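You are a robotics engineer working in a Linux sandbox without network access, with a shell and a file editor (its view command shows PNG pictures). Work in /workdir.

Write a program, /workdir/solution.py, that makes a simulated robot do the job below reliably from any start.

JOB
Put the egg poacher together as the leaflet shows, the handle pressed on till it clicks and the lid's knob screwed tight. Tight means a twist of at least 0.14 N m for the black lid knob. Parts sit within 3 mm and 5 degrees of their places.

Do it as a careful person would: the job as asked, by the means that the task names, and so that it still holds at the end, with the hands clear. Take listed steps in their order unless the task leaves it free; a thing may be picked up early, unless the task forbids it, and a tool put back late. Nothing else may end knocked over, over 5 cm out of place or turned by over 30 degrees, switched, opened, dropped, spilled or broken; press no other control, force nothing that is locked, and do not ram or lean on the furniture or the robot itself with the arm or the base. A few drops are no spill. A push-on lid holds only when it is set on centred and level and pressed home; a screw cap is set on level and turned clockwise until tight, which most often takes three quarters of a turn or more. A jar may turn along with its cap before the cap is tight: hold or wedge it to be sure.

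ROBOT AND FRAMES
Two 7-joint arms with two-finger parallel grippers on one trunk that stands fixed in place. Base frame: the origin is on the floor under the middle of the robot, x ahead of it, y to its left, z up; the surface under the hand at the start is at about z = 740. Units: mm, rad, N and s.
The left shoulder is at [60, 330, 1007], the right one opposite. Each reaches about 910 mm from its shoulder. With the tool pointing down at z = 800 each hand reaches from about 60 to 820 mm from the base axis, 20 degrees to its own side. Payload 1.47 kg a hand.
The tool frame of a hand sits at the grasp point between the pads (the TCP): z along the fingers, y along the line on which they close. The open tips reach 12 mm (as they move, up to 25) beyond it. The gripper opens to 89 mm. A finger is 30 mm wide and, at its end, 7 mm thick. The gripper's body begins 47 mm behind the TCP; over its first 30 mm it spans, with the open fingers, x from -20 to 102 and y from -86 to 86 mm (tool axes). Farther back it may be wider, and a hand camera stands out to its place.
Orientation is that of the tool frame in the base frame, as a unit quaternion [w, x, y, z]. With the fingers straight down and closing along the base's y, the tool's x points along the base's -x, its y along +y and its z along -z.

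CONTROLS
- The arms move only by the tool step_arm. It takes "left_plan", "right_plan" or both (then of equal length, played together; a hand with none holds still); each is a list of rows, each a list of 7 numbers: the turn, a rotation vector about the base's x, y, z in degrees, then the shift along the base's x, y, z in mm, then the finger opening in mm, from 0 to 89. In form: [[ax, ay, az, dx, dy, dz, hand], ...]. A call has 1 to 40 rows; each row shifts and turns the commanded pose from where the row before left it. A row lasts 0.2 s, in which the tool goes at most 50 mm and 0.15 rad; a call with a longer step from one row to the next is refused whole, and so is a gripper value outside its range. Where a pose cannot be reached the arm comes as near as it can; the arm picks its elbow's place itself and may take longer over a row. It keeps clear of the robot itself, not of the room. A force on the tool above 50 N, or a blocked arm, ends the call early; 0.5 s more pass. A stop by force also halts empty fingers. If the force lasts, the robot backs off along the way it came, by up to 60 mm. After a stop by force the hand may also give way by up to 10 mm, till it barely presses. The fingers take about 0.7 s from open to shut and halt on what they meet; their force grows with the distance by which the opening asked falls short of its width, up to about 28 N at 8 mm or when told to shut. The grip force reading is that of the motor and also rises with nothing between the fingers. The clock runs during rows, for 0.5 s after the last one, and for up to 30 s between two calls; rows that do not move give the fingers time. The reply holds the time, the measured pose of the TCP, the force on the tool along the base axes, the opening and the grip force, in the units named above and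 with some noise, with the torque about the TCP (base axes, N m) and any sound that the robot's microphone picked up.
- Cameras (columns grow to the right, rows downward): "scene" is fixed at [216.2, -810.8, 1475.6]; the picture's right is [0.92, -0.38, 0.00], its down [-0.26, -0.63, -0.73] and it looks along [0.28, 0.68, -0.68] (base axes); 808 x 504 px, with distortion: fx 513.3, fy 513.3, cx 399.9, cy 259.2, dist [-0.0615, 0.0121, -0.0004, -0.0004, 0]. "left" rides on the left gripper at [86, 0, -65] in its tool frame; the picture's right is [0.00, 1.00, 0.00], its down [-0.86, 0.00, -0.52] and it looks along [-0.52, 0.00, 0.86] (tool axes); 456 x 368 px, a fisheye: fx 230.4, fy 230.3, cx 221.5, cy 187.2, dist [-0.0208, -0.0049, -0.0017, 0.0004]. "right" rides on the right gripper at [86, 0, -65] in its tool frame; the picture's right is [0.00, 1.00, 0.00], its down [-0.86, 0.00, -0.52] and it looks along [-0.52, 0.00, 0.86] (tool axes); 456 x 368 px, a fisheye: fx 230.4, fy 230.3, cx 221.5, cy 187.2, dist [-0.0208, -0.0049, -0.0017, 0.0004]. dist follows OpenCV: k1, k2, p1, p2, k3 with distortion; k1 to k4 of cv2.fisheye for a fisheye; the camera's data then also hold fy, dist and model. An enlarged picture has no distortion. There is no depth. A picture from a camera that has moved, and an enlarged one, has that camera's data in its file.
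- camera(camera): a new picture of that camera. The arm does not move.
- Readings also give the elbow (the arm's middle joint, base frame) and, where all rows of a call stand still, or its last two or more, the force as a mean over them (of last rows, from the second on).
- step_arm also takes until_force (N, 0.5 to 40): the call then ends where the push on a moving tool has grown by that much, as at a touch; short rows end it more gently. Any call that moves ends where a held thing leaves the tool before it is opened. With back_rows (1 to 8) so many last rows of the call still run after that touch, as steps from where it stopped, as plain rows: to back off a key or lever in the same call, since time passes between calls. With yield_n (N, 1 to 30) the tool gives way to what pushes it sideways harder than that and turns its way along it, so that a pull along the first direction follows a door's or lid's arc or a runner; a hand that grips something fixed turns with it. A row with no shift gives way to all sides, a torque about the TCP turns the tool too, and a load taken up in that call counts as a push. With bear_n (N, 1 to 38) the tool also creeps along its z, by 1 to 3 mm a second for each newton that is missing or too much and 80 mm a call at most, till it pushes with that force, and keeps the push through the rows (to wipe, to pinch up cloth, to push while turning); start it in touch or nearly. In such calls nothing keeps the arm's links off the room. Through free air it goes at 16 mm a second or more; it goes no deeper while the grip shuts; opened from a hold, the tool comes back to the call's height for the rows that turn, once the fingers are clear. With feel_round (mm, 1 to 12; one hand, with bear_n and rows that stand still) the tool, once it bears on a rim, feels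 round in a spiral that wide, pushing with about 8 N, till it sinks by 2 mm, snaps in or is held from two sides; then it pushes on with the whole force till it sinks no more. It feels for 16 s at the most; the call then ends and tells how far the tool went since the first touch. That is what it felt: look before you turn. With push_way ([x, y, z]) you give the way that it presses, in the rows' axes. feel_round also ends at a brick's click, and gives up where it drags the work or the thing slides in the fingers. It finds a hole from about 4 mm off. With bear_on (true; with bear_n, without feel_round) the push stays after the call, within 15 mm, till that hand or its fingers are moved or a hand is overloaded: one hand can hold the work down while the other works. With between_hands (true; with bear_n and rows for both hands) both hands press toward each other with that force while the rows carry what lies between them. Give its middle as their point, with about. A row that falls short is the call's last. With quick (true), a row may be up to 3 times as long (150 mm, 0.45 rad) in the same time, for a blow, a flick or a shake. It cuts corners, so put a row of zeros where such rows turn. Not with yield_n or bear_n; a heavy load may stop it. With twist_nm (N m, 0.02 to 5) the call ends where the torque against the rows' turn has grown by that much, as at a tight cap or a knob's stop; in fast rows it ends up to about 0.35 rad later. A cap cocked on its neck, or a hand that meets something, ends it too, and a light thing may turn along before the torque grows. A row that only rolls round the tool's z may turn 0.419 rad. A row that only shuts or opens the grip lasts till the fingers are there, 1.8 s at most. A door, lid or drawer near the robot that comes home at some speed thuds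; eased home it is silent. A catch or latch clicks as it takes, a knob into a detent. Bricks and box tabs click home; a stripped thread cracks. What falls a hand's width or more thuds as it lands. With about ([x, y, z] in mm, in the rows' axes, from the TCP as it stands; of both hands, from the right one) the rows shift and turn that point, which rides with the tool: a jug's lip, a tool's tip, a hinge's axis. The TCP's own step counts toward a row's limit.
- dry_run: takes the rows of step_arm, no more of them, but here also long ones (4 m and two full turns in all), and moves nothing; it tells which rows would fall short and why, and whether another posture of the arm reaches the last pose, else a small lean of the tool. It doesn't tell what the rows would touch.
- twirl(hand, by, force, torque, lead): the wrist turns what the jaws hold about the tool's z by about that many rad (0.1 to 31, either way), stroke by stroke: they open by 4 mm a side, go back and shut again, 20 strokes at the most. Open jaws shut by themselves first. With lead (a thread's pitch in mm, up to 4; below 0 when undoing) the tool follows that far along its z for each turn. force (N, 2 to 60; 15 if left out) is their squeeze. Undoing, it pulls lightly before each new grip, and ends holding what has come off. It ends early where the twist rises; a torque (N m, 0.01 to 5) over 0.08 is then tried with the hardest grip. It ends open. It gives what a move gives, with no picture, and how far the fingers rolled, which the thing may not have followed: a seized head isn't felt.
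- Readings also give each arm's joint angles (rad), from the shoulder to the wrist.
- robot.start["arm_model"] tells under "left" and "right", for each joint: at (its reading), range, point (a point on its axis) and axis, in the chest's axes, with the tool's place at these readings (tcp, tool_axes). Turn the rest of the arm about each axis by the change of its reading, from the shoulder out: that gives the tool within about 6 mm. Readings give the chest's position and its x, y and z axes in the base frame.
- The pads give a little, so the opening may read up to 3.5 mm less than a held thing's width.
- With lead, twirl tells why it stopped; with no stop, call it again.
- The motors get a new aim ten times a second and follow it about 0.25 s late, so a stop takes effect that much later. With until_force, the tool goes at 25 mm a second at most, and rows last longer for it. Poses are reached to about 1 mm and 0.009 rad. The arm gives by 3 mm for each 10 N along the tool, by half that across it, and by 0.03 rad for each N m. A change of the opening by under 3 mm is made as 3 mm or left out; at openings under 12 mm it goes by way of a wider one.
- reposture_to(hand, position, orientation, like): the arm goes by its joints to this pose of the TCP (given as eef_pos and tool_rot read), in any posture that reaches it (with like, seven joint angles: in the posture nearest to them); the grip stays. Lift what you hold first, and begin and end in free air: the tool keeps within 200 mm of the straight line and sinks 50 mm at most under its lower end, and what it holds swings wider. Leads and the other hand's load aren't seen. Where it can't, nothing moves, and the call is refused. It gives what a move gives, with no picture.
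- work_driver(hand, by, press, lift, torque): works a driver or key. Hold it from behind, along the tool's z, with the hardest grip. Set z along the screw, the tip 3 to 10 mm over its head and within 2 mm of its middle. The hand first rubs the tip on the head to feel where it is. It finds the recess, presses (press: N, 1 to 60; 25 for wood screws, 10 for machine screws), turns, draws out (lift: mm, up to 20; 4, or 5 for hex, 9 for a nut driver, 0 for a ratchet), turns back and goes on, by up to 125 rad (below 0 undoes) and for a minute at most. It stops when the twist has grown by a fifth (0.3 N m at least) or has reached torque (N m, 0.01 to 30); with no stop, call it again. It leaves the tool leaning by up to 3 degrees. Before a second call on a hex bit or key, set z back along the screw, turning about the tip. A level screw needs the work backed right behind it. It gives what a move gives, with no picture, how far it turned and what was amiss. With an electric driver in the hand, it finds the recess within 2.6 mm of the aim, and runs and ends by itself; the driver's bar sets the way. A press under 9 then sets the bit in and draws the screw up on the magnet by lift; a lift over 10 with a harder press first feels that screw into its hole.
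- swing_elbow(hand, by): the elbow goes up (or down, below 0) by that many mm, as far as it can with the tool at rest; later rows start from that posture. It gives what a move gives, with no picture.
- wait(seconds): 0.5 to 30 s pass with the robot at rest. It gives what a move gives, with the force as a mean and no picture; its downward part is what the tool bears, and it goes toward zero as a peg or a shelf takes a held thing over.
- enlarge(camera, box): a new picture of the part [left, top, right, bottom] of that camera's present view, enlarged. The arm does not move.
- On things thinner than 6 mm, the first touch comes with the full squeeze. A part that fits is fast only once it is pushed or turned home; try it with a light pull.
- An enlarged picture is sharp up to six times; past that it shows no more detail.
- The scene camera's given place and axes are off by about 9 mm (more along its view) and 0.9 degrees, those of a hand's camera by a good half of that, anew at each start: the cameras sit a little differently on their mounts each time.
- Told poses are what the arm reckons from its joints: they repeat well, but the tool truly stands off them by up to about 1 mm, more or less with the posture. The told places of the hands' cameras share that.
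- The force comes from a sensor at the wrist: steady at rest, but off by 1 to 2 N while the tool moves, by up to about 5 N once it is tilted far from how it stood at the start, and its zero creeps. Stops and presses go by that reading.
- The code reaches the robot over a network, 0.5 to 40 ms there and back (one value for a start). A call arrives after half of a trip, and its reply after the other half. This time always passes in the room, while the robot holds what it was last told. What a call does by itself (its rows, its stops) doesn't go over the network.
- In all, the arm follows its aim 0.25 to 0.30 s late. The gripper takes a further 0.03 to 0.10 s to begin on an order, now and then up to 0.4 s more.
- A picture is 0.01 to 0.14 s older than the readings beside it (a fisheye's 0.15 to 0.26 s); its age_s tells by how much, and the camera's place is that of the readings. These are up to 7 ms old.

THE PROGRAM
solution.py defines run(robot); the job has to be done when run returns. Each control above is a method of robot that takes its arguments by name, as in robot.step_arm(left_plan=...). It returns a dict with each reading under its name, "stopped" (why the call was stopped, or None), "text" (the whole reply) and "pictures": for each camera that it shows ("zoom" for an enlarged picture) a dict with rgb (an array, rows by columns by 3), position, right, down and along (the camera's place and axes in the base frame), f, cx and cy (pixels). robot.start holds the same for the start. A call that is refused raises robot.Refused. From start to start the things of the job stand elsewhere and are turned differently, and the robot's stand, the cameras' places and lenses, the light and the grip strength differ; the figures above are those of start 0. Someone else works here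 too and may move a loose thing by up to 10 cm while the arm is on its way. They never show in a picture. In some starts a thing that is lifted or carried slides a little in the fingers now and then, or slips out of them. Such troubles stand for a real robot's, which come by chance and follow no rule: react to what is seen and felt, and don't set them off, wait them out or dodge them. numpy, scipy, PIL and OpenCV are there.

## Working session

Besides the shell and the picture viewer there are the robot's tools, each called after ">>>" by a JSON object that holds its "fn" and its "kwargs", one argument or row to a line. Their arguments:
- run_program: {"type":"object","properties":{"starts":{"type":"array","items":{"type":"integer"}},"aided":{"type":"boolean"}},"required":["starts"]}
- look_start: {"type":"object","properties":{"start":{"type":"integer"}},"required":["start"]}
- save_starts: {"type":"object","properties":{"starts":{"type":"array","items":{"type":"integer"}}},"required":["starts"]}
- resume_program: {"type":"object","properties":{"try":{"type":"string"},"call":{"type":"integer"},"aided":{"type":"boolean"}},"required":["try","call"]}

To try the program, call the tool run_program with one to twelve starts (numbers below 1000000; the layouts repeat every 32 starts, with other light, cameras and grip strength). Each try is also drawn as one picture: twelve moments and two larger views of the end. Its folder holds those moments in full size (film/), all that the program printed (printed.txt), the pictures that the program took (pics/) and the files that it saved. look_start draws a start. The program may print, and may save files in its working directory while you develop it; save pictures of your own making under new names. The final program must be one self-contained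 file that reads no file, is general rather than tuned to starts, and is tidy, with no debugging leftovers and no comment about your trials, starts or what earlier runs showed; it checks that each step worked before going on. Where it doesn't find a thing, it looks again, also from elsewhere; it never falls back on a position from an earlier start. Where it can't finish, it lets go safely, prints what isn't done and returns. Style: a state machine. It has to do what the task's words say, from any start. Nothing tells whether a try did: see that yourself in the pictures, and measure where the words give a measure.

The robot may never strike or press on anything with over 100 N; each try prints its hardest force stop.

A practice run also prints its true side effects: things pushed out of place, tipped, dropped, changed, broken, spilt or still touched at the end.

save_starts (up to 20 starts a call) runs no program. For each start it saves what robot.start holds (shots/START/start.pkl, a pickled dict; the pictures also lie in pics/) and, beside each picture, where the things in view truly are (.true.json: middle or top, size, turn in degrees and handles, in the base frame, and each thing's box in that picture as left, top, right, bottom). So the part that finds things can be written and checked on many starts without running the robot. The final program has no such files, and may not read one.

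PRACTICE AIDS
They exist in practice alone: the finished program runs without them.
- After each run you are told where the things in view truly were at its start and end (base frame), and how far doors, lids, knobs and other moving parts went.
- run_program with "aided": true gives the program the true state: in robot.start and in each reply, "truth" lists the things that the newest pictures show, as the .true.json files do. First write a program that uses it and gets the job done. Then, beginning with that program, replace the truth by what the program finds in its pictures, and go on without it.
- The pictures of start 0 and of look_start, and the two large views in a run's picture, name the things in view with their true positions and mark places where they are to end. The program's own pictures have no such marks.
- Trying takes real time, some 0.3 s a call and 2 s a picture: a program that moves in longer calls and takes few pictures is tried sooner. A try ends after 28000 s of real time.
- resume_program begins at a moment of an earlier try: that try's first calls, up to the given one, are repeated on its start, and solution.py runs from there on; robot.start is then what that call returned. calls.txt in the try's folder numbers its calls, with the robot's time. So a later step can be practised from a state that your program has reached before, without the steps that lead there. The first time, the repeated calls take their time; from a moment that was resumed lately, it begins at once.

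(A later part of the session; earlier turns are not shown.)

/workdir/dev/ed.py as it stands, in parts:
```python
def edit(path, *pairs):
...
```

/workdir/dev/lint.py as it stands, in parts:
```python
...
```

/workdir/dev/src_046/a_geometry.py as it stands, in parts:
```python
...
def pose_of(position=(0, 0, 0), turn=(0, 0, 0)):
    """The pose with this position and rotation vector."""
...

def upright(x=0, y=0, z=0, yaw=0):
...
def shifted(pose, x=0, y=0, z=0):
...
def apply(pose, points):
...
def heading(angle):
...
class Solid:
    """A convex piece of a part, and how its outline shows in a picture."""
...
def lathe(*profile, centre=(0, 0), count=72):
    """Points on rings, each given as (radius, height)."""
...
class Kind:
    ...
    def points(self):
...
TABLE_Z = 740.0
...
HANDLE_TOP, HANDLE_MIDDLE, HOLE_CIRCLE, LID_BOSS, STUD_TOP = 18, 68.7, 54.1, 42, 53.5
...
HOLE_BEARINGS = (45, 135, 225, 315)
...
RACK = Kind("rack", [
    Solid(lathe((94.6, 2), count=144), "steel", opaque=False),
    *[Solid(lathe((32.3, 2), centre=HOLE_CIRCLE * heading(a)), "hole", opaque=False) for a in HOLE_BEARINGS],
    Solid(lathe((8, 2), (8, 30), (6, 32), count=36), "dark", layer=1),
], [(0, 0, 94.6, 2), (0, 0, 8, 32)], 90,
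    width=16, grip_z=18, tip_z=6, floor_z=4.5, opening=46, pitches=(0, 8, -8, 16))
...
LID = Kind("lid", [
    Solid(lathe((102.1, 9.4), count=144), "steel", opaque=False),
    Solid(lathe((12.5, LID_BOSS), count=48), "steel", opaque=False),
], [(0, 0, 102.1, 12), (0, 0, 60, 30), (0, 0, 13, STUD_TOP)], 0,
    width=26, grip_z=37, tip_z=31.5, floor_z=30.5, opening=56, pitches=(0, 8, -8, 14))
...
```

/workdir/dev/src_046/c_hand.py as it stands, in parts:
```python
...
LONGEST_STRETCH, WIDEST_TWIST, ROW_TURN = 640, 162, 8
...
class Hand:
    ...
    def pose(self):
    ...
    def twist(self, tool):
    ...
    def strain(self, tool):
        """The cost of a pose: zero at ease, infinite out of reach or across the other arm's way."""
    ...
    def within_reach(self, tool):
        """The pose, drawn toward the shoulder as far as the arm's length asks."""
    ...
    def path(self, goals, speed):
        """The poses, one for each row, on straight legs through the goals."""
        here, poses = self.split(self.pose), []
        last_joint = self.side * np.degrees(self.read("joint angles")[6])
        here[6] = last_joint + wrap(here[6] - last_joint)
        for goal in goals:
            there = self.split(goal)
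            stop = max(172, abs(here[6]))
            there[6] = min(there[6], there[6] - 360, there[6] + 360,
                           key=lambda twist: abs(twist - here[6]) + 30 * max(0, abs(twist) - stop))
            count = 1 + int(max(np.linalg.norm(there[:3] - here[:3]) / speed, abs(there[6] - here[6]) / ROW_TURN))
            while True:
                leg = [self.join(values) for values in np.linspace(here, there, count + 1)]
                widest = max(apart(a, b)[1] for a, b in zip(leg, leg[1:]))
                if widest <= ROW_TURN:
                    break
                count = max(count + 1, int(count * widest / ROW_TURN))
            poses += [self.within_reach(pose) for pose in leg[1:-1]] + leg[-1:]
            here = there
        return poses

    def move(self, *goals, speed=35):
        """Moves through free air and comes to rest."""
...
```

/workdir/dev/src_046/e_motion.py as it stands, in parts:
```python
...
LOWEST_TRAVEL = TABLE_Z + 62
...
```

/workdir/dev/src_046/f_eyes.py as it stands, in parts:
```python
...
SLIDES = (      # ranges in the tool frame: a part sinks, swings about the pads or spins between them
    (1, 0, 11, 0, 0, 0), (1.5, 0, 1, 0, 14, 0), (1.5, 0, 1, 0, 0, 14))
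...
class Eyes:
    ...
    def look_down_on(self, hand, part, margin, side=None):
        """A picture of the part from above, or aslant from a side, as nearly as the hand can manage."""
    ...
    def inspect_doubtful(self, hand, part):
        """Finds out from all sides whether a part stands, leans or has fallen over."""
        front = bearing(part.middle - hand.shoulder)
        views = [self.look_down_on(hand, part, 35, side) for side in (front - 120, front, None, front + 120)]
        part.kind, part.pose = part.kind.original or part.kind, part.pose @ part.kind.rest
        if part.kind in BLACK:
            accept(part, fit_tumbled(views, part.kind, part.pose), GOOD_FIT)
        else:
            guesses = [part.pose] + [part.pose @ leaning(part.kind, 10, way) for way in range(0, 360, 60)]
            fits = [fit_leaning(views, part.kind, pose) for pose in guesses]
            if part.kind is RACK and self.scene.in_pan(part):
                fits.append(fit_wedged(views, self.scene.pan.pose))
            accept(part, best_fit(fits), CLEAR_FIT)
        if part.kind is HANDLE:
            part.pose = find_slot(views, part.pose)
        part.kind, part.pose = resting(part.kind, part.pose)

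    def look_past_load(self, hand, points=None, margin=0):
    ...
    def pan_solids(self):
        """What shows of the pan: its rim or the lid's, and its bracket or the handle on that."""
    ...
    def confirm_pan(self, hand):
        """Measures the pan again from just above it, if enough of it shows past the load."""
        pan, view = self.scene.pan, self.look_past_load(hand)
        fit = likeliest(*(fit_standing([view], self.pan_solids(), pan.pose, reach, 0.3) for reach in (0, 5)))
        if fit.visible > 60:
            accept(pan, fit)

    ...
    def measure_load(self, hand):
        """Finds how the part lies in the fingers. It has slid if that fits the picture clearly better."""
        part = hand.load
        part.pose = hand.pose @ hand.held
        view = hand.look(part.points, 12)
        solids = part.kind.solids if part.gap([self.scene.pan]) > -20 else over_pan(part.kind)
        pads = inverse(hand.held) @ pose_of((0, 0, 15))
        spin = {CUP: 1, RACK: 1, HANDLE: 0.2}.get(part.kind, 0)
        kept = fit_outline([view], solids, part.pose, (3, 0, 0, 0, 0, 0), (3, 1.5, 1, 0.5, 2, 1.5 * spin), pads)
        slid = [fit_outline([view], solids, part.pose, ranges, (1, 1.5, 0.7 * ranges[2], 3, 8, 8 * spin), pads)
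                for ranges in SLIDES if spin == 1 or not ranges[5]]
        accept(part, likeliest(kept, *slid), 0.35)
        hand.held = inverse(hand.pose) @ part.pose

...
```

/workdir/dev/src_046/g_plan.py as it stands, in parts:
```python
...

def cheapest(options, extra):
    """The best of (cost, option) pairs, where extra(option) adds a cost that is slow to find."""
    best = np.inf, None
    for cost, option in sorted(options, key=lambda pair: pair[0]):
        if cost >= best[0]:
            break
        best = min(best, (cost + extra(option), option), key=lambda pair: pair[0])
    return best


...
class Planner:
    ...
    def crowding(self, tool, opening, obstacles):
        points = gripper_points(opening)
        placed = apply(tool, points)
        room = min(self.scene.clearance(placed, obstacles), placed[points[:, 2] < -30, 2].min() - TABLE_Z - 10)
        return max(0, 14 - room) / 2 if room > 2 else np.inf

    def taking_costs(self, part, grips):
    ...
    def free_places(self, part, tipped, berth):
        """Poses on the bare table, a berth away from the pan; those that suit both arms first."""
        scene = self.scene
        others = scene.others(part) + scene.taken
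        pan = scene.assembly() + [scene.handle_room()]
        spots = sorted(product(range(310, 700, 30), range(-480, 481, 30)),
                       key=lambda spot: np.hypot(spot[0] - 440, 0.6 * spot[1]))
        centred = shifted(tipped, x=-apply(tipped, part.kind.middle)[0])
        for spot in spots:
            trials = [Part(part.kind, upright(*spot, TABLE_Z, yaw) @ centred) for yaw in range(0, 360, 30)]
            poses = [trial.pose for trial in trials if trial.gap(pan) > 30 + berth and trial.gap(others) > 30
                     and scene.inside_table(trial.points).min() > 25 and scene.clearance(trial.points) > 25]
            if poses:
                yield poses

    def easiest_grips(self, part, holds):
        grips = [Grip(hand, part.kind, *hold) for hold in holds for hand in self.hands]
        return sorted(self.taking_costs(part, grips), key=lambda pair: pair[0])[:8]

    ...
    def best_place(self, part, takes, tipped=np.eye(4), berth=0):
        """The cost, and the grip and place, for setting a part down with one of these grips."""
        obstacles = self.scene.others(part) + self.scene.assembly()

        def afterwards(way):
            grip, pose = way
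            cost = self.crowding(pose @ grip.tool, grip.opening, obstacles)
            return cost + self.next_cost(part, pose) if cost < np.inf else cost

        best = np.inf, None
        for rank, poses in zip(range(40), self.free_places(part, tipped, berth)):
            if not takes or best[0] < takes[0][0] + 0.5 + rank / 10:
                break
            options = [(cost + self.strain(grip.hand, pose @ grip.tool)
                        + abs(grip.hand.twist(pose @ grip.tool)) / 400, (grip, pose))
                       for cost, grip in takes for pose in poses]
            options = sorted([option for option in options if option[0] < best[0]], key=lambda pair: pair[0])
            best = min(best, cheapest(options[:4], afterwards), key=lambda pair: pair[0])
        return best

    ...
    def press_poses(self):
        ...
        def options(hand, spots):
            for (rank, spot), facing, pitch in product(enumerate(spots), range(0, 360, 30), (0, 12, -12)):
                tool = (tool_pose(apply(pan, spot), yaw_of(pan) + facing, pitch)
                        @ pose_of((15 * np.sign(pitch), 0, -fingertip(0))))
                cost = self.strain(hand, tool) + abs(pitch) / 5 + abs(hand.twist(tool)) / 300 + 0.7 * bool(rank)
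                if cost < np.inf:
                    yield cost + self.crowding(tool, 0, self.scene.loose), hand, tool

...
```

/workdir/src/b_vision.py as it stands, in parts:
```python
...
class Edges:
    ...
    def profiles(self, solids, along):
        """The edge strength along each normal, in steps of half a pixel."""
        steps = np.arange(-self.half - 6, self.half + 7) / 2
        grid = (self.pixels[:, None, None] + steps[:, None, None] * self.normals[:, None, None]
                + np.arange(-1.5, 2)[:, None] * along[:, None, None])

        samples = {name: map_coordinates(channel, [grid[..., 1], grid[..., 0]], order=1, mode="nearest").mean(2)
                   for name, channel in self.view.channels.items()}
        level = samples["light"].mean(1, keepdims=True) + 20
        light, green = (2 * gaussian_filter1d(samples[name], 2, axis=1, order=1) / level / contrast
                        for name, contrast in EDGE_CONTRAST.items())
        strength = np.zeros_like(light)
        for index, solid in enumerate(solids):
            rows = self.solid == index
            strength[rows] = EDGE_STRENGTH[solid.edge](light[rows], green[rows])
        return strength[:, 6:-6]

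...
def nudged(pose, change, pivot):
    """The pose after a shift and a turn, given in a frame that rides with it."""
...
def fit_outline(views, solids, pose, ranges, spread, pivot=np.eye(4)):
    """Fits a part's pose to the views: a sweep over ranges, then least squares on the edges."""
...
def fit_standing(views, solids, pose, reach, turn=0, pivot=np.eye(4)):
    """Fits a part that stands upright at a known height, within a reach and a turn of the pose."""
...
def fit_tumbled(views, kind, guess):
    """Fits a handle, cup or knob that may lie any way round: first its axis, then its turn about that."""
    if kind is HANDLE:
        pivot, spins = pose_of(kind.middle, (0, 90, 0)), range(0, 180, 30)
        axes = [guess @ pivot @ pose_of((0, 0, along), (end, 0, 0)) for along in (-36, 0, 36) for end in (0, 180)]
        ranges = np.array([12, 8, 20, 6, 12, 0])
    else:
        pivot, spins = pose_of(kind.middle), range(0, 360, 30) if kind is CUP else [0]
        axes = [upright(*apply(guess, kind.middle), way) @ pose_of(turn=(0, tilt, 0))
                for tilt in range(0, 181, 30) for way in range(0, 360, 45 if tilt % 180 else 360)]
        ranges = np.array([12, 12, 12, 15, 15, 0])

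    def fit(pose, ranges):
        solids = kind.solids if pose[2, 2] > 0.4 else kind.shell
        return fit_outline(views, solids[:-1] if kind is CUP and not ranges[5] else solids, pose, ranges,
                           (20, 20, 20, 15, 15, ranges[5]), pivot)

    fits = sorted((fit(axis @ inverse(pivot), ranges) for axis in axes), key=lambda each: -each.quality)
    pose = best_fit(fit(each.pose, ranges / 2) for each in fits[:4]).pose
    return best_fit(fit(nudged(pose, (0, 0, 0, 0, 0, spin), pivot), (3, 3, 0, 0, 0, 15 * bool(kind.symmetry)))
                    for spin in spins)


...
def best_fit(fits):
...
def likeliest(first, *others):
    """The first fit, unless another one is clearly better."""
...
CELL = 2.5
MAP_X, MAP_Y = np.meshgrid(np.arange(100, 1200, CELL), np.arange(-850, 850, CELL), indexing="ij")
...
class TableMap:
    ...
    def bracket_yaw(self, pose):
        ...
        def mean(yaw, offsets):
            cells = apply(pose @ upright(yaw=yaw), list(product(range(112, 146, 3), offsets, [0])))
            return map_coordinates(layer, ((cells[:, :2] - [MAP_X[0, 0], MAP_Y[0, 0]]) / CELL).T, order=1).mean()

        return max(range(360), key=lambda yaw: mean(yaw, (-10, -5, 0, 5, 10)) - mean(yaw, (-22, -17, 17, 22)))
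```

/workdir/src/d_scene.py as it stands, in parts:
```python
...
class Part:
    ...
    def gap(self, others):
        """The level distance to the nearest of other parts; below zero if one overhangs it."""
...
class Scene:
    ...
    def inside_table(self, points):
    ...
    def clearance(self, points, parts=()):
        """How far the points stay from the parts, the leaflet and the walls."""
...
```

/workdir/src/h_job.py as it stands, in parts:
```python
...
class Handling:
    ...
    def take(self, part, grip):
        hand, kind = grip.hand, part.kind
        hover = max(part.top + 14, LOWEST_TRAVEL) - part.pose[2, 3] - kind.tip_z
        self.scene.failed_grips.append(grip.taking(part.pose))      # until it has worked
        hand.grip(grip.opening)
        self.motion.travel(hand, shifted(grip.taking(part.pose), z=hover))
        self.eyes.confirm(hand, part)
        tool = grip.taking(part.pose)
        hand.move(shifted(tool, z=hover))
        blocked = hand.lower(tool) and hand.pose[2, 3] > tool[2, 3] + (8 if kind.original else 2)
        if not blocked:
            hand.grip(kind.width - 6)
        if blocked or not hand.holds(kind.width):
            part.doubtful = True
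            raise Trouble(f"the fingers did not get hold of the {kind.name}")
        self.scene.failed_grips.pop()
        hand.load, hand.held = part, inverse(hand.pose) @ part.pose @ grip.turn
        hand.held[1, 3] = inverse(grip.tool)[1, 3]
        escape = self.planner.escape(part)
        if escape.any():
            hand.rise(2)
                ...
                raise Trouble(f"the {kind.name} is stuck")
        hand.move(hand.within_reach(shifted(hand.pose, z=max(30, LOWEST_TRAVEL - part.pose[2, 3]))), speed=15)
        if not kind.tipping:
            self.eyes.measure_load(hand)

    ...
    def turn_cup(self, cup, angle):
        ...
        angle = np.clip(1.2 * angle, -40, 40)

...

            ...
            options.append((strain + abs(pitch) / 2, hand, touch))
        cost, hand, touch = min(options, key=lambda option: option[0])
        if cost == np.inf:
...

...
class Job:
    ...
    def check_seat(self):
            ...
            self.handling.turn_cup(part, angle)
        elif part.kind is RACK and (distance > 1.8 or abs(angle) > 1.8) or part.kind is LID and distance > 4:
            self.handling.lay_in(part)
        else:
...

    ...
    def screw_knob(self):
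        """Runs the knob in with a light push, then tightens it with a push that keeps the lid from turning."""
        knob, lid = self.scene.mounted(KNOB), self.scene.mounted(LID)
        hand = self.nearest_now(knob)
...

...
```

```bash
cd /workdir/dev; cat ed.py; cat > tmp_e.py <<'EOF'
from ed import *
edit('src/a_geometry.py',
'''    *[Solid(lathe((32.3, 2), centre=HOLE_CIRCLE * heading(a)), "hole", opaque=False) for a in HOLE_BEARINGS],
''',
'''    *[Solid(lathe((32.3, 2), centre=HOLE_CIRCLE * heading(way)), "hole", opaque=False)
      for way in HOLE_BEARINGS],
''')
edit('src/b_vision.py',
'''                + np.arange(-1.5, 2)[:, None] * along[:, None, None])

        samples = {name: map_coordinates(channel, [grid[..., 1], grid[..., 0]], order=1, mode="nearest").mean(2)
''',
'''                + np.arange(-1.5, 2)[:, None] * along[:, None, None])
        places = [grid[..., 1], grid[..., 0]]
        samples = {name: map_coordinates(channel, places, order=1, mode="nearest").mean(2)
''',
'''        axes = [guess @ pivot @ pose_of((0, 0, along), (end, 0, 0)) for along in (-36, 0, 36) for end in (0, 180)]
''',
'''        axes = [guess @ pivot @ pose_of((0, 0, along), (end, 0, 0))
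                for along in (-36, 0, 36) for end in (0, 180)]
''',
'''    return best_fit(fit(nudged(pose, (0, 0, 0, 0, 0, spin), pivot), (3, 3, 0, 0, 0, 15 * bool(kind.symmetry)))
                    for spin in spins)
''',
'''    near = (3, 3, 0, 0, 0, 15 * bool(kind.symmetry))
    return best_fit(fit(nudged(pose, (0, 0, 0, 0, 0, spin), pivot), near) for spin in spins)
''',
'''            cells = apply(pose @ upright(yaw=yaw), list(product(range(112, 146, 3), offsets, [0])))
            return map_coordinates(layer, ((cells[:, :2] - [MAP_X[0, 0], MAP_Y[0, 0]]) / CELL).T, order=1).mean()

        return max(range(360), key=lambda yaw: mean(yaw, (-10, -5, 0, 5, 10)) - mean(yaw, (-22, -17, 17, 22)))
''',
'''            points = apply(pose @ upright(yaw=yaw), list(product(range(112, 146, 3), offsets, [0])))
            cells = (points[:, :2] - [MAP_X[0, 0], MAP_Y[0, 0]]) / CELL
            return map_coordinates(layer, cells.T, order=1).mean()

        inside, outside = (-10, -5, 0, 5, 10), (-22, -17, 17, 22)
        return max(range(360), key=lambda yaw: mean(yaw, inside) - mean(yaw, outside))
''')
edit('src/c_hand.py',
'''            count = 1 + int(max(np.linalg.norm(there[:3] - here[:3]) / speed, abs(there[6] - here[6]) / ROW_TURN))
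''',
'''            change = there - here
            count = 1 + int(max(np.linalg.norm(change[:3]) / speed, abs(change[6]) / ROW_TURN))
''')
edit('src/f_eyes.py',
'''        views = [self.look_down_on(hand, part, 35, side) for side in (front - 120, front, None, front + 120)]
''',
'''        sides = (front - 120, front, None, front + 120)
        views = [self.look_down_on(hand, part, 35, side) for side in sides]
''',
'''        pan, view = self.scene.pan, self.look_past_load(hand)
        fit = likeliest(*(fit_standing([view], self.pan_solids(), pan.pose, reach, 0.3) for reach in (0, 5)))
''',
'''        pan, solids, view = self.scene.pan, self.pan_solids(), self.look_past_load(hand)
        fit = likeliest(*(fit_standing([view], solids, pan.pose, reach, 0.3) for reach in (0, 5)))
''',
'''        kept = fit_outline([view], solids, part.pose, (3, 0, 0, 0, 0, 0), (3, 1.5, 1, 0.5, 2, 1.5 * spin), pads)
        slid = [fit_outline([view], solids, part.pose, ranges, (1, 1.5, 0.7 * ranges[2], 3, 8, 8 * spin), pads)
                for ranges in SLIDES if spin == 1 or not ranges[5]]
''',
'''
        def fit(ranges, spread):
            return fit_outline([view], solids, part.pose, ranges, spread, pads)

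        kept = fit((3, 0, 0, 0, 0, 0), (3, 1.5, 1, 0.5, 2, 1.5 * spin))
        slid = [fit(ranges, (1, 1.5, 0.7 * ranges[2], 3, 8, 8 * spin))
                for ranges in SLIDES if spin == 1 or not ranges[5]]
''')
edit('src/g_plan.py',
'''        room = min(self.scene.clearance(placed, obstacles), placed[points[:, 2] < -30, 2].min() - TABLE_Z - 10)
''',
'''        body_over_table = placed[points[:, 2] < -30, 2].min() - TABLE_Z
        room = min(self.scene.clearance(placed, obstacles), body_over_table - 10)
''',
'''        for spot in spots:
            trials = [Part(part.kind, upright(*spot, TABLE_Z, yaw) @ centred) for yaw in range(0, 360, 30)]
            poses = [trial.pose for trial in trials if trial.gap(pan) > 30 + berth and trial.gap(others) > 30
                     and scene.inside_table(trial.points).min() > 25 and scene.clearance(trial.points) > 25]
''',
'''
        def free(trial):
            return (trial.gap(pan) > 30 + berth and trial.gap(others) > 30
                    and scene.inside_table(trial.points).min() > 25 and scene.clearance(trial.points) > 25)

        for spot in spots:
            poses = [upright(*spot, TABLE_Z, yaw) @ centred for yaw in range(0, 360, 30)]
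            poses = [pose for pose in poses if free(Part(part.kind, pose))]
''',
'''            options = sorted([option for option in options if option[0] < best[0]], key=lambda pair: pair[0])
            best = min(best, cheapest(options[:4], afterwards), key=lambda pair: pair[0])
''',
'''            options = sorted([option for option in options if option[0] < best[0]], key=cost_of)
            best = min(best, cheapest(options[:4], afterwards), key=cost_of)
''',
'''def cheapest(options, extra):
''',
'''def cost_of(option):
    return option[0]


def cheapest(options, extra):
''',
'''sorted(options, key=lambda pair: pair[0]):''', '''sorted(options, key=cost_of):''',
'''(cost + extra(option), option), key=lambda pair: pair[0])''', '''(cost + extra(option), option), key=cost_of)''',
'''sorted(self.taking_costs(part, grips), key=lambda pair: pair[0])''', '''sorted(self.taking_costs(part, grips), key=cost_of)''',
'''                cost = self.strain(hand, tool) + abs(pitch) / 5 + abs(hand.twist(tool)) / 300 + 0.7 * bool(rank)
''',
'''                cost = (self.strain(hand, tool) + abs(pitch) / 5 + abs(hand.twist(tool)) / 300
                        + 0.7 * bool(rank))
''')
edit('src/h_job.py',
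'''        hand.move(hand.within_reach(shifted(hand.pose, z=max(30, LOWEST_TRAVEL - part.pose[2, 3]))), speed=15)
''',
'''        lift = max(30, LOWEST_TRAVEL - part.pose[2, 3])
        hand.move(hand.within_reach(shifted(hand.pose, z=lift)), speed=15)
''',
'''min(options, key=lambda option: option[0])''', '''min(options, key=cost_of)''',
'''        elif part.kind is RACK and (distance > 1.8 or abs(angle) > 1.8) or part.kind is LID and distance > 4:
''',
'''        elif part.kind is RACK and max(distance, abs(angle)) > 1.8 or part.kind is LID and distance > 4:
''',
'''        """Runs the knob in with a light push, then tightens it with a push that keeps the lid from turning."""
''',
'''        """Runs the knob in lightly, then tightens it with a push that keeps the lid from turning."""
''')
EOF
python3 tmp_e.py; cd ..; cat src/*.py | awk 'length>108'; dev/build.sh; cd dev; python3 lint.py | tail -20
```

```text
def edit(path, *pairs):
    path='/workdir/'+path; s=open(path).read()
    for a,b in zip(pairs[::2],pairs[1::2]):
        assert s.count(a)==1, (s.count(a), a)
        s=s.replace(a,b)
    open(path,'w').write(s)
def between(path, start, end, new):
    path='/workdir/'+path; s=open(path).read()
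    assert s.count(start)==1, (s.count(start), start)
    i=s.index(start); j=s.index(end,i+1) if end else len(s)
    open(path,'w').write(s[:i]+new+s[j:])
2285 solution.py
once __post_init__ 1517
once stand_up 2026
once make_room 2050
once hook_handle 2059
once press_handle 2074
once seat_rack 2097
once seat_cup 2101
once seat_lid 2105
once check_seat 2109
once set_knob 2125
once screw_knob 2139
once recover 2165
unused in erase {'clear'}
2189 lines; >110: 0 max 108
```

>>> {"fn": "run_program", "kwargs": {
  "starts": [211,192,193,194,195,196,197,198,199,200,201,202]
}}

```text
start 211: the program ran to its end; ended at 775 s after 456 calls; force stops 0; side effects: none; picture: runs/047_start211/film.png
truly, at the start (base frame, mm): steel poaching pan middle [659.0, -57.0, 772.0], turned -52.0 degrees; cup rack middle [746.0, -341.0, 756.0], turned -173.0 degrees; black poaching cup middle [748.0, 49.0, 761.0], turned -10.0 degrees; black poaching cup middle [853.0, 297.0, 761.0], turned -96.0 degrees; black poaching cup middle [739.0, 406.0, 761.0], turned -82.0 degrees; black poaching cup middle [547.0, 384.0, 761.0], turned -173.0 degrees; glass poacher lid middle [615.0, 205.0, 766.0], turned -90.0 degrees; black lid knob middle [716.0, -506.0, 754.0], turned 165.0 degrees; clip-on pan handle middle [480.0, -543.0, 749.0], turned 174.0 degrees
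truly, at the end (base frame, mm): steel poaching pan middle [661.0, -55.0, 772.0], turned -51.0 degrees; cup rack middle [646.0, -36.0, 797.0], turned -141.0 degrees; black poaching cup middle [640.0, -90.0, 781.0], turned -97.0 degrees; black poaching cup middle [701.0, -43.0, 781.0], turned -6.0 degrees; black poaching cup middle [653.0, 17.0, 781.0], turned 86.0 degrees; black poaching cup middle [593.0, -31.0, 781.0], turned 175.0 degrees; glass poacher lid middle [647.0, -36.0, 823.0], turned -111.0 degrees; black lid knob middle [647.0, -36.0, 853.0], turned -157.0 degrees; clip-on pan handle middle [771.0, -192.0, 799.0], turned -51.0 degrees
[178] CHECK_SEAT: the fingers did not get down on the cup's flange
[456] The egg poacher is put together.
[456] end; cpu 33

start 192: the program ran to its end; ended at 826 s after 485 calls; force stops 0; side effects: none; picture: runs/047_start192/film.png
truly, at the start (base frame, mm): steel poaching pan middle [614.0, -53.0, 772.0], turned -51.0 degrees; cup rack middle [564.0, -221.0, 756.0], turned -50.0 degrees; black poaching cup middle [714.0, 110.0, 761.0], turned -56.0 degrees; black poaching cup middle [718.0, 261.0, 761.0], turned 68.0 degrees; black poaching cup middle [643.0, 393.0, 761.0], turned 9.0 degrees; black poaching cup middle [462.0, 410.0, 761.0], turned -142.0 degrees; glass poacher lid middle [510.0, 212.0, 766.0], turned -93.0 degrees; black lid knob middle [640.0, -413.0, 754.0], turned 78.0 degrees; clip-on pan handle middle [517.0, -510.0, 749.0], turned 148.0 degrees
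truly, at the end (base frame, mm): steel poaching pan middle [616.0, -52.0, 772.0], turned -50.0 degrees; cup rack middle [602.0, -35.0, 797.0], turned -50.0 degrees; black poaching cup middle [597.0, -89.0, 781.0], turned -96.0 degrees; black poaching cup middle [655.0, -40.0, 781.0], turned -6.0 degrees; black poaching cup middle [606.0, 20.0, 781.0], turned 85.0 degrees; black poaching cup middle [548.0, -29.0, 781.0], turned 175.0 degrees; glass poacher lid middle [602.0, -34.0, 823.0], turned 78.0 degrees; black lid knob middle [602.0, -34.0, 853.0], turned 114.0 degrees; clip-on pan handle middle [728.0, -187.0, 799.0], turned -50.0 degrees
[72] HOOK_HANDLE: stopped in row 6 (right hand): the held thing left the tool; the commanded pose is now the measured one
[287] SEAT_LID: stopped in row 8 (left hand): the held thing left the tool; the commanded pose is now the measured one
[485] The egg poacher is put together.
[485] end; cpu 45

start 193: the program ran to its end; ended at 635 s after 366 calls; force stops 0; side effects: none; picture: runs/047_start193/film.png
truly, at the start (base frame, mm): steel poaching pan middle [596.0, -47.0, 772.0], turned -48.0 degrees; cup rack middle [533.0, -331.0, 756.0], turned 7.0 degrees; black poaching cup middle [714.0, 49.0, 761.0], turned -51.0 degrees; black poaching cup middle [738.0, 339.0, 761.0], turned 71.0 degrees; black poaching cup middle [641.0, 493.0, 761.0], turned -64.0 degrees; black poaching cup middle [474.0, 473.0, 761.0], turned 11.0 degrees; glass poacher lid middle [519.0, 232.0, 766.0], turned -104.0 degrees; black lid knob middle [720.0, -258.0, 754.0], turned -152.0 degrees; clip-on pan handle middle [645.0, -497.0, 749.0], turned -170.0 degrees
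truly, at the end (base frame, mm): steel poaching pan middle [598.0, -46.0, 772.0], turned -47.0 degrees; cup rack middle [582.0, -28.0, 797.0], turned 43.0 degrees; black poaching cup middle [584.0, 24.0, 781.0], turned 88.0 degrees; black poaching cup middle [637.0, -32.0, 781.0], turned -2.0 degrees; black poaching cup middle [529.0, -28.0, 781.0], turned 177.0 degrees; black poaching cup middle [581.0, -84.0, 781.0], turned -92.0 degrees; glass poacher lid middle [583.0, -28.0, 823.0], turned -122.0 degrees; black lid knob middle [583.0, -28.0, 853.0], turned -140.0 degrees; clip-on pan handle middle [717.0, -175.0, 799.0], turned -47.0 degrees
[366] The egg poacher is put together.
[366] end; cpu 25

start 194: the program ran to its end; ended at 652 s after 399 calls; force stops 0; side effects: none; picture: runs/047_start194/film.png
truly, at the start (base frame, mm): steel poaching pan middle [596.0, -97.0, 772.0], turned -48.0 degrees; cup rack middle [511.0, -346.0, 756.0], turned -81.0 degrees; black poaching cup middle [739.0, 131.0, 761.0], turned -132.0 degrees; black poaching cup middle [712.0, 277.0, 761.0], turned 46.0 degrees; black poaching cup middle [573.0, 448.0, 761.0], turned -60.0 degrees; black poaching cup middle [473.0, 329.0, 761.0], turned 79.0 degrees; glass poacher lid middle [565.0, 155.0, 766.0], turned -90.0 degrees; black lid knob middle [726.0, -357.0, 754.0], turned 40.0 degrees; clip-on pan handle middle [753.0, -486.0, 749.0], turned 53.0 degrees
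truly, at the end (base frame, mm): steel poaching pan middle [595.0, -95.0, 772.0], turned -47.0 degrees; cup rack middle [579.0, -78.0, 797.0], turned -47.0 degrees; black poaching cup middle [635.0, -81.0, 781.0], turned -2.0 degrees; black poaching cup middle [578.0, -132.0, 781.0], turned -92.0 degrees; black poaching cup middle [527.0, -75.0, 781.0], turned 177.0 degrees; black poaching cup middle [583.0, -24.0, 781.0], turned 88.0 degrees; glass poacher lid middle [581.0, -78.0, 823.0], turned -108.0 degrees; black lid knob middle [581.0, -78.0, 853.0], turned 55.0 degrees; clip-on pan handle middle [714.0, -224.0, 799.0], turned -47.0 degrees
[262] SEAT_LID: stopped in row 4 (left hand): the held thing left the tool; the commanded pose is now the measured one
[399] The egg poacher is put together.
[399] end; cpu 27

start 195: the program ran to its end; ended at 612 s after 366 calls; force stops 0; side effects: none; picture: runs/047_start195/film.png
truly, at the start (base frame, mm): steel poaching pan middle [580.0, -62.0, 772.0], turned -50.0 degrees; cup rack middle [448.0, -264.0, 756.0], turned -100.0 degrees; black poaching cup middle [653.0, 136.0, 761.0], turned -16.0 degrees; black poaching cup middle [635.0, 299.0, 761.0], turned -118.0 degrees; black poaching cup middle [698.0, 419.0, 761.0], turned -49.0 degrees; black poaching cup middle [512.0, 476.0, 761.0], turned -112.0 degrees; glass poacher lid middle [446.0, 274.0, 766.0], turned -4.0 degrees; black lid knob middle [745.0, -267.0, 754.0], turned 35.0 degrees; clip-on pan handle middle [524.0, -469.0, 749.0], turned -159.0 degrees
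truly, at the end (base frame, mm): steel poaching pan middle [581.0, -61.0, 772.0], turned -50.0 degrees; cup rack middle [567.0, -43.0, 797.0], turned -50.0 degrees; black poaching cup middle [620.0, -49.0, 781.0], turned -5.0 degrees; black poaching cup middle [572.0, 10.0, 781.0], turned 85.0 degrees; black poaching cup middle [561.0, -97.0, 781.0], turned -95.0 degrees; black poaching cup middle [512.0, -38.0, 781.0], turned 174.0 degrees; glass poacher lid middle [567.0, -44.0, 823.0], turned -19.0 degrees; black lid knob middle [567.0, -44.0, 853.0], turned 46.0 degrees; clip-on pan handle middle [694.0, -195.0, 799.0], turned -50.0 degrees
[366] The egg poacher is put together.
[366] end; cpu 26

start 196: the program ran to its end; ended at 716 s after 416 calls; force stops 0; side effects: none; picture: runs/047_start196/film.png
truly, at the start (base frame, mm): steel poaching pan middle [596.0, -47.0, 772.0], turned -48.0 degrees; cup rack middle [669.0, -316.0, 756.0], turned -96.0 degrees; black poaching cup middle [737.0, -10.0, 761.0], turned -9.0 degrees; black poaching cup middle [680.0, 217.0, 761.0], turned 12.0 degrees; black poaching cup middle [637.0, 495.0, 761.0], turned 55.0 degrees; black poaching cup middle [518.0, 408.0, 761.0], turned -3.0 degrees; glass poacher lid middle [483.0, 233.0, 766.0], turned -98.0 degrees; black lid knob middle [792.0, -149.0, 754.0], turned 65.0 degrees; clip-on pan handle middle [433.0, -504.0, 749.0], turned 154.0 degrees
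truly, at the end (base frame, mm): steel poaching pan middle [597.0, -46.0, 772.0], turned -48.0 degrees; cup rack middle [582.0, -28.0, 797.0], turned -49.0 degrees; black poaching cup middle [529.0, -24.0, 781.0], turned 177.0 degrees; black poaching cup middle [637.0, -32.0, 781.0], turned -4.0 degrees; black poaching cup middle [585.0, 26.0, 781.0], turned 86.0 degrees; black poaching cup middle [579.0, -83.0, 781.0], turned -94.0 degrees; glass poacher lid middle [582.0, -29.0, 823.0], turned -122.0 degrees; black lid knob middle [582.0, -29.0, 853.0], turned -16.0 degrees; clip-on pan handle middle [714.0, -177.0, 799.0], turned -49.0 degrees
[69] HOOK_HANDLE: stopped in row 6 (right hand): the held thing left the tool; the commanded pose is now the measured one
[416] The egg poacher is put together.
[416] end; cpu 30

start 197: the program ran to its end; ended at 702 s after 419 calls; force stops 0; side effects: none; picture: runs/047_start197/film.png
truly, at the start (base frame, mm): steel poaching pan middle [605.0, -49.0, 772.0], turned -50.0 degrees; cup rack middle [578.0, -283.0, 756.0], turned -90.0 degrees; black poaching cup middle [733.0, 182.0, 761.0], turned 159.0 degrees; black poaching cup middle [735.0, 308.0, 761.0], turned 96.0 degrees; black poaching cup middle [762.0, 453.0, 761.0], turned 56.0 degrees; black poaching cup middle [324.0, 277.0, 761.0], turned -22.0 degrees; glass poacher lid middle [559.0, 225.0, 766.0], turned -86.0 degrees; black lid knob middle [733.0, -322.0, 754.0], turned -176.0 degrees; clip-on pan handle middle [491.0, -538.0, 749.0], turned -53.0 degrees
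truly, at the end (base frame, mm): steel poaching pan middle [604.0, -49.0, 772.0], turned -49.0 degrees; cup rack middle [589.0, -31.0, 797.0], turned -49.0 degrees; black poaching cup middle [536.0, -26.0, 781.0], turned 174.0 degrees; black poaching cup middle [592.0, 23.0, 781.0], turned 86.0 degrees; black poaching cup middle [644.0, -36.0, 781.0], turned -3.0 degrees; black poaching cup middle [585.0, -84.0, 781.0], turned -94.0 degrees; glass poacher lid middle [590.0, -30.0, 823.0], turned -102.0 degrees; black lid knob middle [590.0, -30.0, 853.0], turned -134.0 degrees; clip-on pan handle middle [719.0, -181.0, 799.0], turned -49.0 degrees
[70] HOOK_HANDLE: the fingers did not get hold of the handle
[82] STAND_UP: the handle is not where it was expected
[419] The egg poacher is put together.
[419] end; cpu 32

start 198: the program ran to its end; ended at 622 s after 365 calls; force stops 0; side effects: none; picture: runs/047_start198/film.png
truly, at the start (base frame, mm): steel poaching pan middle [596.0, -47.0, 772.0], turned -48.0 degrees; cup rack middle [437.0, -198.0, 756.0], turned -57.0 degrees; black poaching cup middle [700.0, 179.0, 761.0], turned -85.0 degrees; black poaching cup middle [672.0, 295.0, 761.0], turned 112.0 degrees; black poaching cup middle [801.0, 394.0, 761.0], turned -15.0 degrees; black poaching cup middle [623.0, 407.0, 761.0], turned 36.0 degrees; glass poacher lid middle [494.0, 221.0, 766.0], turned -97.0 degrees; black lid knob middle [700.0, -253.0, 754.0], turned 48.0 degrees; clip-on pan handle middle [450.0, -418.0, 749.0], turned 179.0 degrees
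truly, at the end (base frame, mm): steel poaching pan middle [597.0, -46.0, 772.0], turned -48.0 degrees; cup rack middle [581.0, -29.0, 797.0], turned -48.0 degrees; black poaching cup middle [528.0, -27.0, 781.0], turned 177.0 degrees; black poaching cup middle [585.0, 25.0, 781.0], turned 88.0 degrees; black poaching cup middle [580.0, -84.0, 781.0], turned -92.0 degrees; black poaching cup middle [636.0, -33.0, 781.0], turned -3.0 degrees; glass poacher lid middle [583.0, -29.0, 823.0], turned -115.0 degrees; black lid knob middle [583.0, -29.0, 853.0], turned 60.0 degrees; clip-on pan handle middle [715.0, -176.0, 799.0], turned -48.0 degrees
[66] HOOK_HANDLE: the handle is not where it was expected
[365] The egg poacher is put together.
[365] end; cpu 29

start 199: the program ran to its end; ended at 724 s after 425 calls; force stops 0; side effects: none; picture: runs/047_start199/film.png
truly, at the start (base frame, mm): steel poaching pan middle [596.0, -97.0, 772.0], turned -48.0 degrees; cup rack middle [475.0, -300.0, 756.0], turned -55.0 degrees; black poaching cup middle [711.0, 5.0, 761.0], turned -13.0 degrees; black poaching cup middle [797.0, 220.0, 761.0], turned 27.0 degrees; black poaching cup middle [695.0, 395.0, 761.0], turned -81.0 degrees; black poaching cup middle [487.0, 411.0, 761.0], turned -58.0 degrees; glass poacher lid middle [539.0, 181.0, 766.0], turned -103.0 degrees; black lid knob middle [769.0, -382.0, 754.0], turned 40.0 degrees; clip-on pan handle middle [678.0, -477.0, 749.0], turned -72.0 degrees
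truly, at the end (base frame, mm): steel poaching pan middle [596.0, -96.0, 772.0], turned -48.0 degrees; cup rack middle [581.0, -79.0, 797.0], turned -47.0 degrees; black poaching cup middle [577.0, -133.0, 781.0], turned -93.0 degrees; black poaching cup middle [635.0, -82.0, 781.0], turned -3.0 degrees; black poaching cup middle [583.0, -27.0, 781.0], turned 87.0 degrees; black poaching cup middle [526.0, -76.0, 781.0], turned 178.0 degrees; glass poacher lid middle [581.0, -78.0, 823.0], turned -121.0 degrees; black lid knob middle [581.0, -78.0, 853.0], turned 51.0 degrees; clip-on pan handle middle [714.0, -226.0, 799.0], turned -48.0 degrees
[245] SEAT_CUP: stopped in row 6 (left hand): the held thing left the tool; the commanded pose is now the measured one
[425] The egg poacher is put together.
[425] end; cpu 29

start 200: the program ran to its end; ended at 651 s after 397 calls; force stops 0; side effects: none; picture: runs/047_start200/film.png
truly, at the start (base frame, mm): steel poaching pan middle [594.0, -59.0, 772.0], turned -48.0 degrees; cup rack middle [574.0, -243.0, 756.0], turned -42.0 degrees; black poaching cup middle [728.0, 132.0, 761.0], turned -31.0 degrees; black poaching cup middle [703.0, 297.0, 761.0], turned -16.0 degrees; black poaching cup middle [818.0, 366.0, 761.0], turned -176.0 degrees; black poaching cup middle [466.0, 389.0, 761.0], turned 142.0 degrees; glass poacher lid middle [536.0, 215.0, 766.0], turned -88.0 degrees; black lid knob middle [852.0, -270.0, 754.0], turned -53.0 degrees; clip-on pan handle middle [574.0, -430.0, 749.0], turned -13.0 degrees
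truly, at the end (base frame, mm): steel poaching pan middle [594.0, -56.0, 772.0], turned -47.0 degrees; cup rack middle [578.0, -39.0, 797.0], turned -47.0 degrees; black poaching cup middle [632.0, -41.0, 781.0], turned -2.0 degrees; black poaching cup middle [577.0, -94.0, 781.0], turned -92.0 degrees; black poaching cup middle [525.0, -36.0, 781.0], turned 177.0 degrees; black poaching cup middle [581.0, 14.0, 781.0], turned 88.0 degrees; glass poacher lid middle [578.0, -38.0, 823.0], turned -110.0 degrees; black lid knob middle [578.0, -38.0, 853.0], turned -106.0 degrees; clip-on pan handle middle [712.0, -185.0, 799.0], turned -47.0 degrees
[397] The egg poacher is put together.
[397] end; cpu 25

start 201: the program ran to its end; ended at 809 s after 490 calls; force stops 0; side effects: none; picture: runs/047_start201/film.png
truly, at the start (base frame, mm): steel poaching pan middle [661.0, -107.0, 772.0], turned -51.0 degrees; cup rack middle [562.0, -305.0, 756.0], turned -87.0 degrees; black poaching cup middle [765.0, 84.0, 761.0], turned -55.0 degrees; black poaching cup middle [854.0, 218.0, 761.0], turned 95.0 degrees; black poaching cup middle [737.0, 413.0, 761.0], turned -49.0 degrees; black poaching cup middle [539.0, 389.0, 761.0], turned 41.0 degrees; glass poacher lid middle [598.0, 181.0, 766.0], turned -81.0 degrees; black lid knob middle [739.0, -441.0, 754.0], turned 81.0 degrees; clip-on pan handle middle [561.0, -514.0, 749.0], turned -13.0 degrees
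truly, at the end (base frame, mm): steel poaching pan middle [662.0, -106.0, 772.0], turned -51.0 degrees; cup rack middle [647.0, -87.0, 797.0], turned -51.0 degrees; black poaching cup middle [643.0, -141.0, 781.0], turned -96.0 degrees; black poaching cup middle [702.0, -93.0, 781.0], turned -6.0 degrees; black poaching cup middle [654.0, -35.0, 781.0], turned 84.0 degrees; black poaching cup middle [594.0, -81.0, 781.0], turned 174.0 degrees; glass poacher lid middle [648.0, -88.0, 823.0], turned -102.0 degrees; black lid knob middle [648.0, -88.0, 853.0], turned 115.0 degrees; clip-on pan handle middle [772.0, -242.0, 799.0], turned -51.0 degrees
[296] SEAT_LID: stopped in row 5 (left hand): the held thing left the tool; the commanded pose is now the measured one
[340] SEAT_LID: stopped in row 7 (left hand): the held thing left the tool; the commanded pose is now the measured one
[490] The egg poacher is put together.
[490] end; cpu 30

start 202: the program ran to its end; ended at 815 s after 478 calls; force stops 0; side effects: none; picture: runs/047_start202/film.png
truly, at the start (base frame, mm): steel poaching pan middle [553.0, -157.0, 772.0], turned -157.0 degrees; cup rack middle [527.0, -426.0, 756.0], turned -2.0 degrees; black poaching cup middle [782.0, -128.0, 761.0], turned -98.0 degrees; black poaching cup middle [781.0, 173.0, 761.0], turned 157.0 degrees; black poaching cup middle [747.0, 363.0, 761.0], turned 31.0 degrees; black poaching cup middle [450.0, 366.0, 761.0], turned -5.0 degrees; glass poacher lid middle [559.0, 139.0, 766.0], turned -63.0 degrees; black lid knob middle [689.0, -384.0, 754.0], turned 48.0 degrees; clip-on pan handle middle [544.0, -620.0, 749.0], turned -10.0 degrees
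truly, at the end (base frame, mm): steel poaching pan middle [554.0, -156.0, 772.0], turned -157.0 degrees; cup rack middle [575.0, -147.0, 797.0], turned 23.0 degrees; black poaching cup middle [625.0, -166.0, 781.0], turned -22.0 degrees; black poaching cup middle [554.0, -197.0, 781.0], turned -111.0 degrees; black poaching cup middle [524.0, -126.0, 781.0], turned 157.0 degrees; black poaching cup middle [593.0, -96.0, 781.0], turned 68.0 degrees; glass poacher lid middle [576.0, -146.0, 823.0], turned -104.0 degrees; black lid knob middle [576.0, -146.0, 853.0], turned 69.0 degrees; clip-on pan handle middle [393.0, -226.0, 799.0], turned -156.0 degrees
[121] SEAT_RACK: stopped in row 7 (right hand): the held thing left the tool; the commanded pose is now the measured one
[277] SEAT_CUP: stopped in row 7 (right hand): the held thing left the tool; the commanded pose is now the measured one
[478] The egg poacher is put together.
[478] end; cpu 38
```

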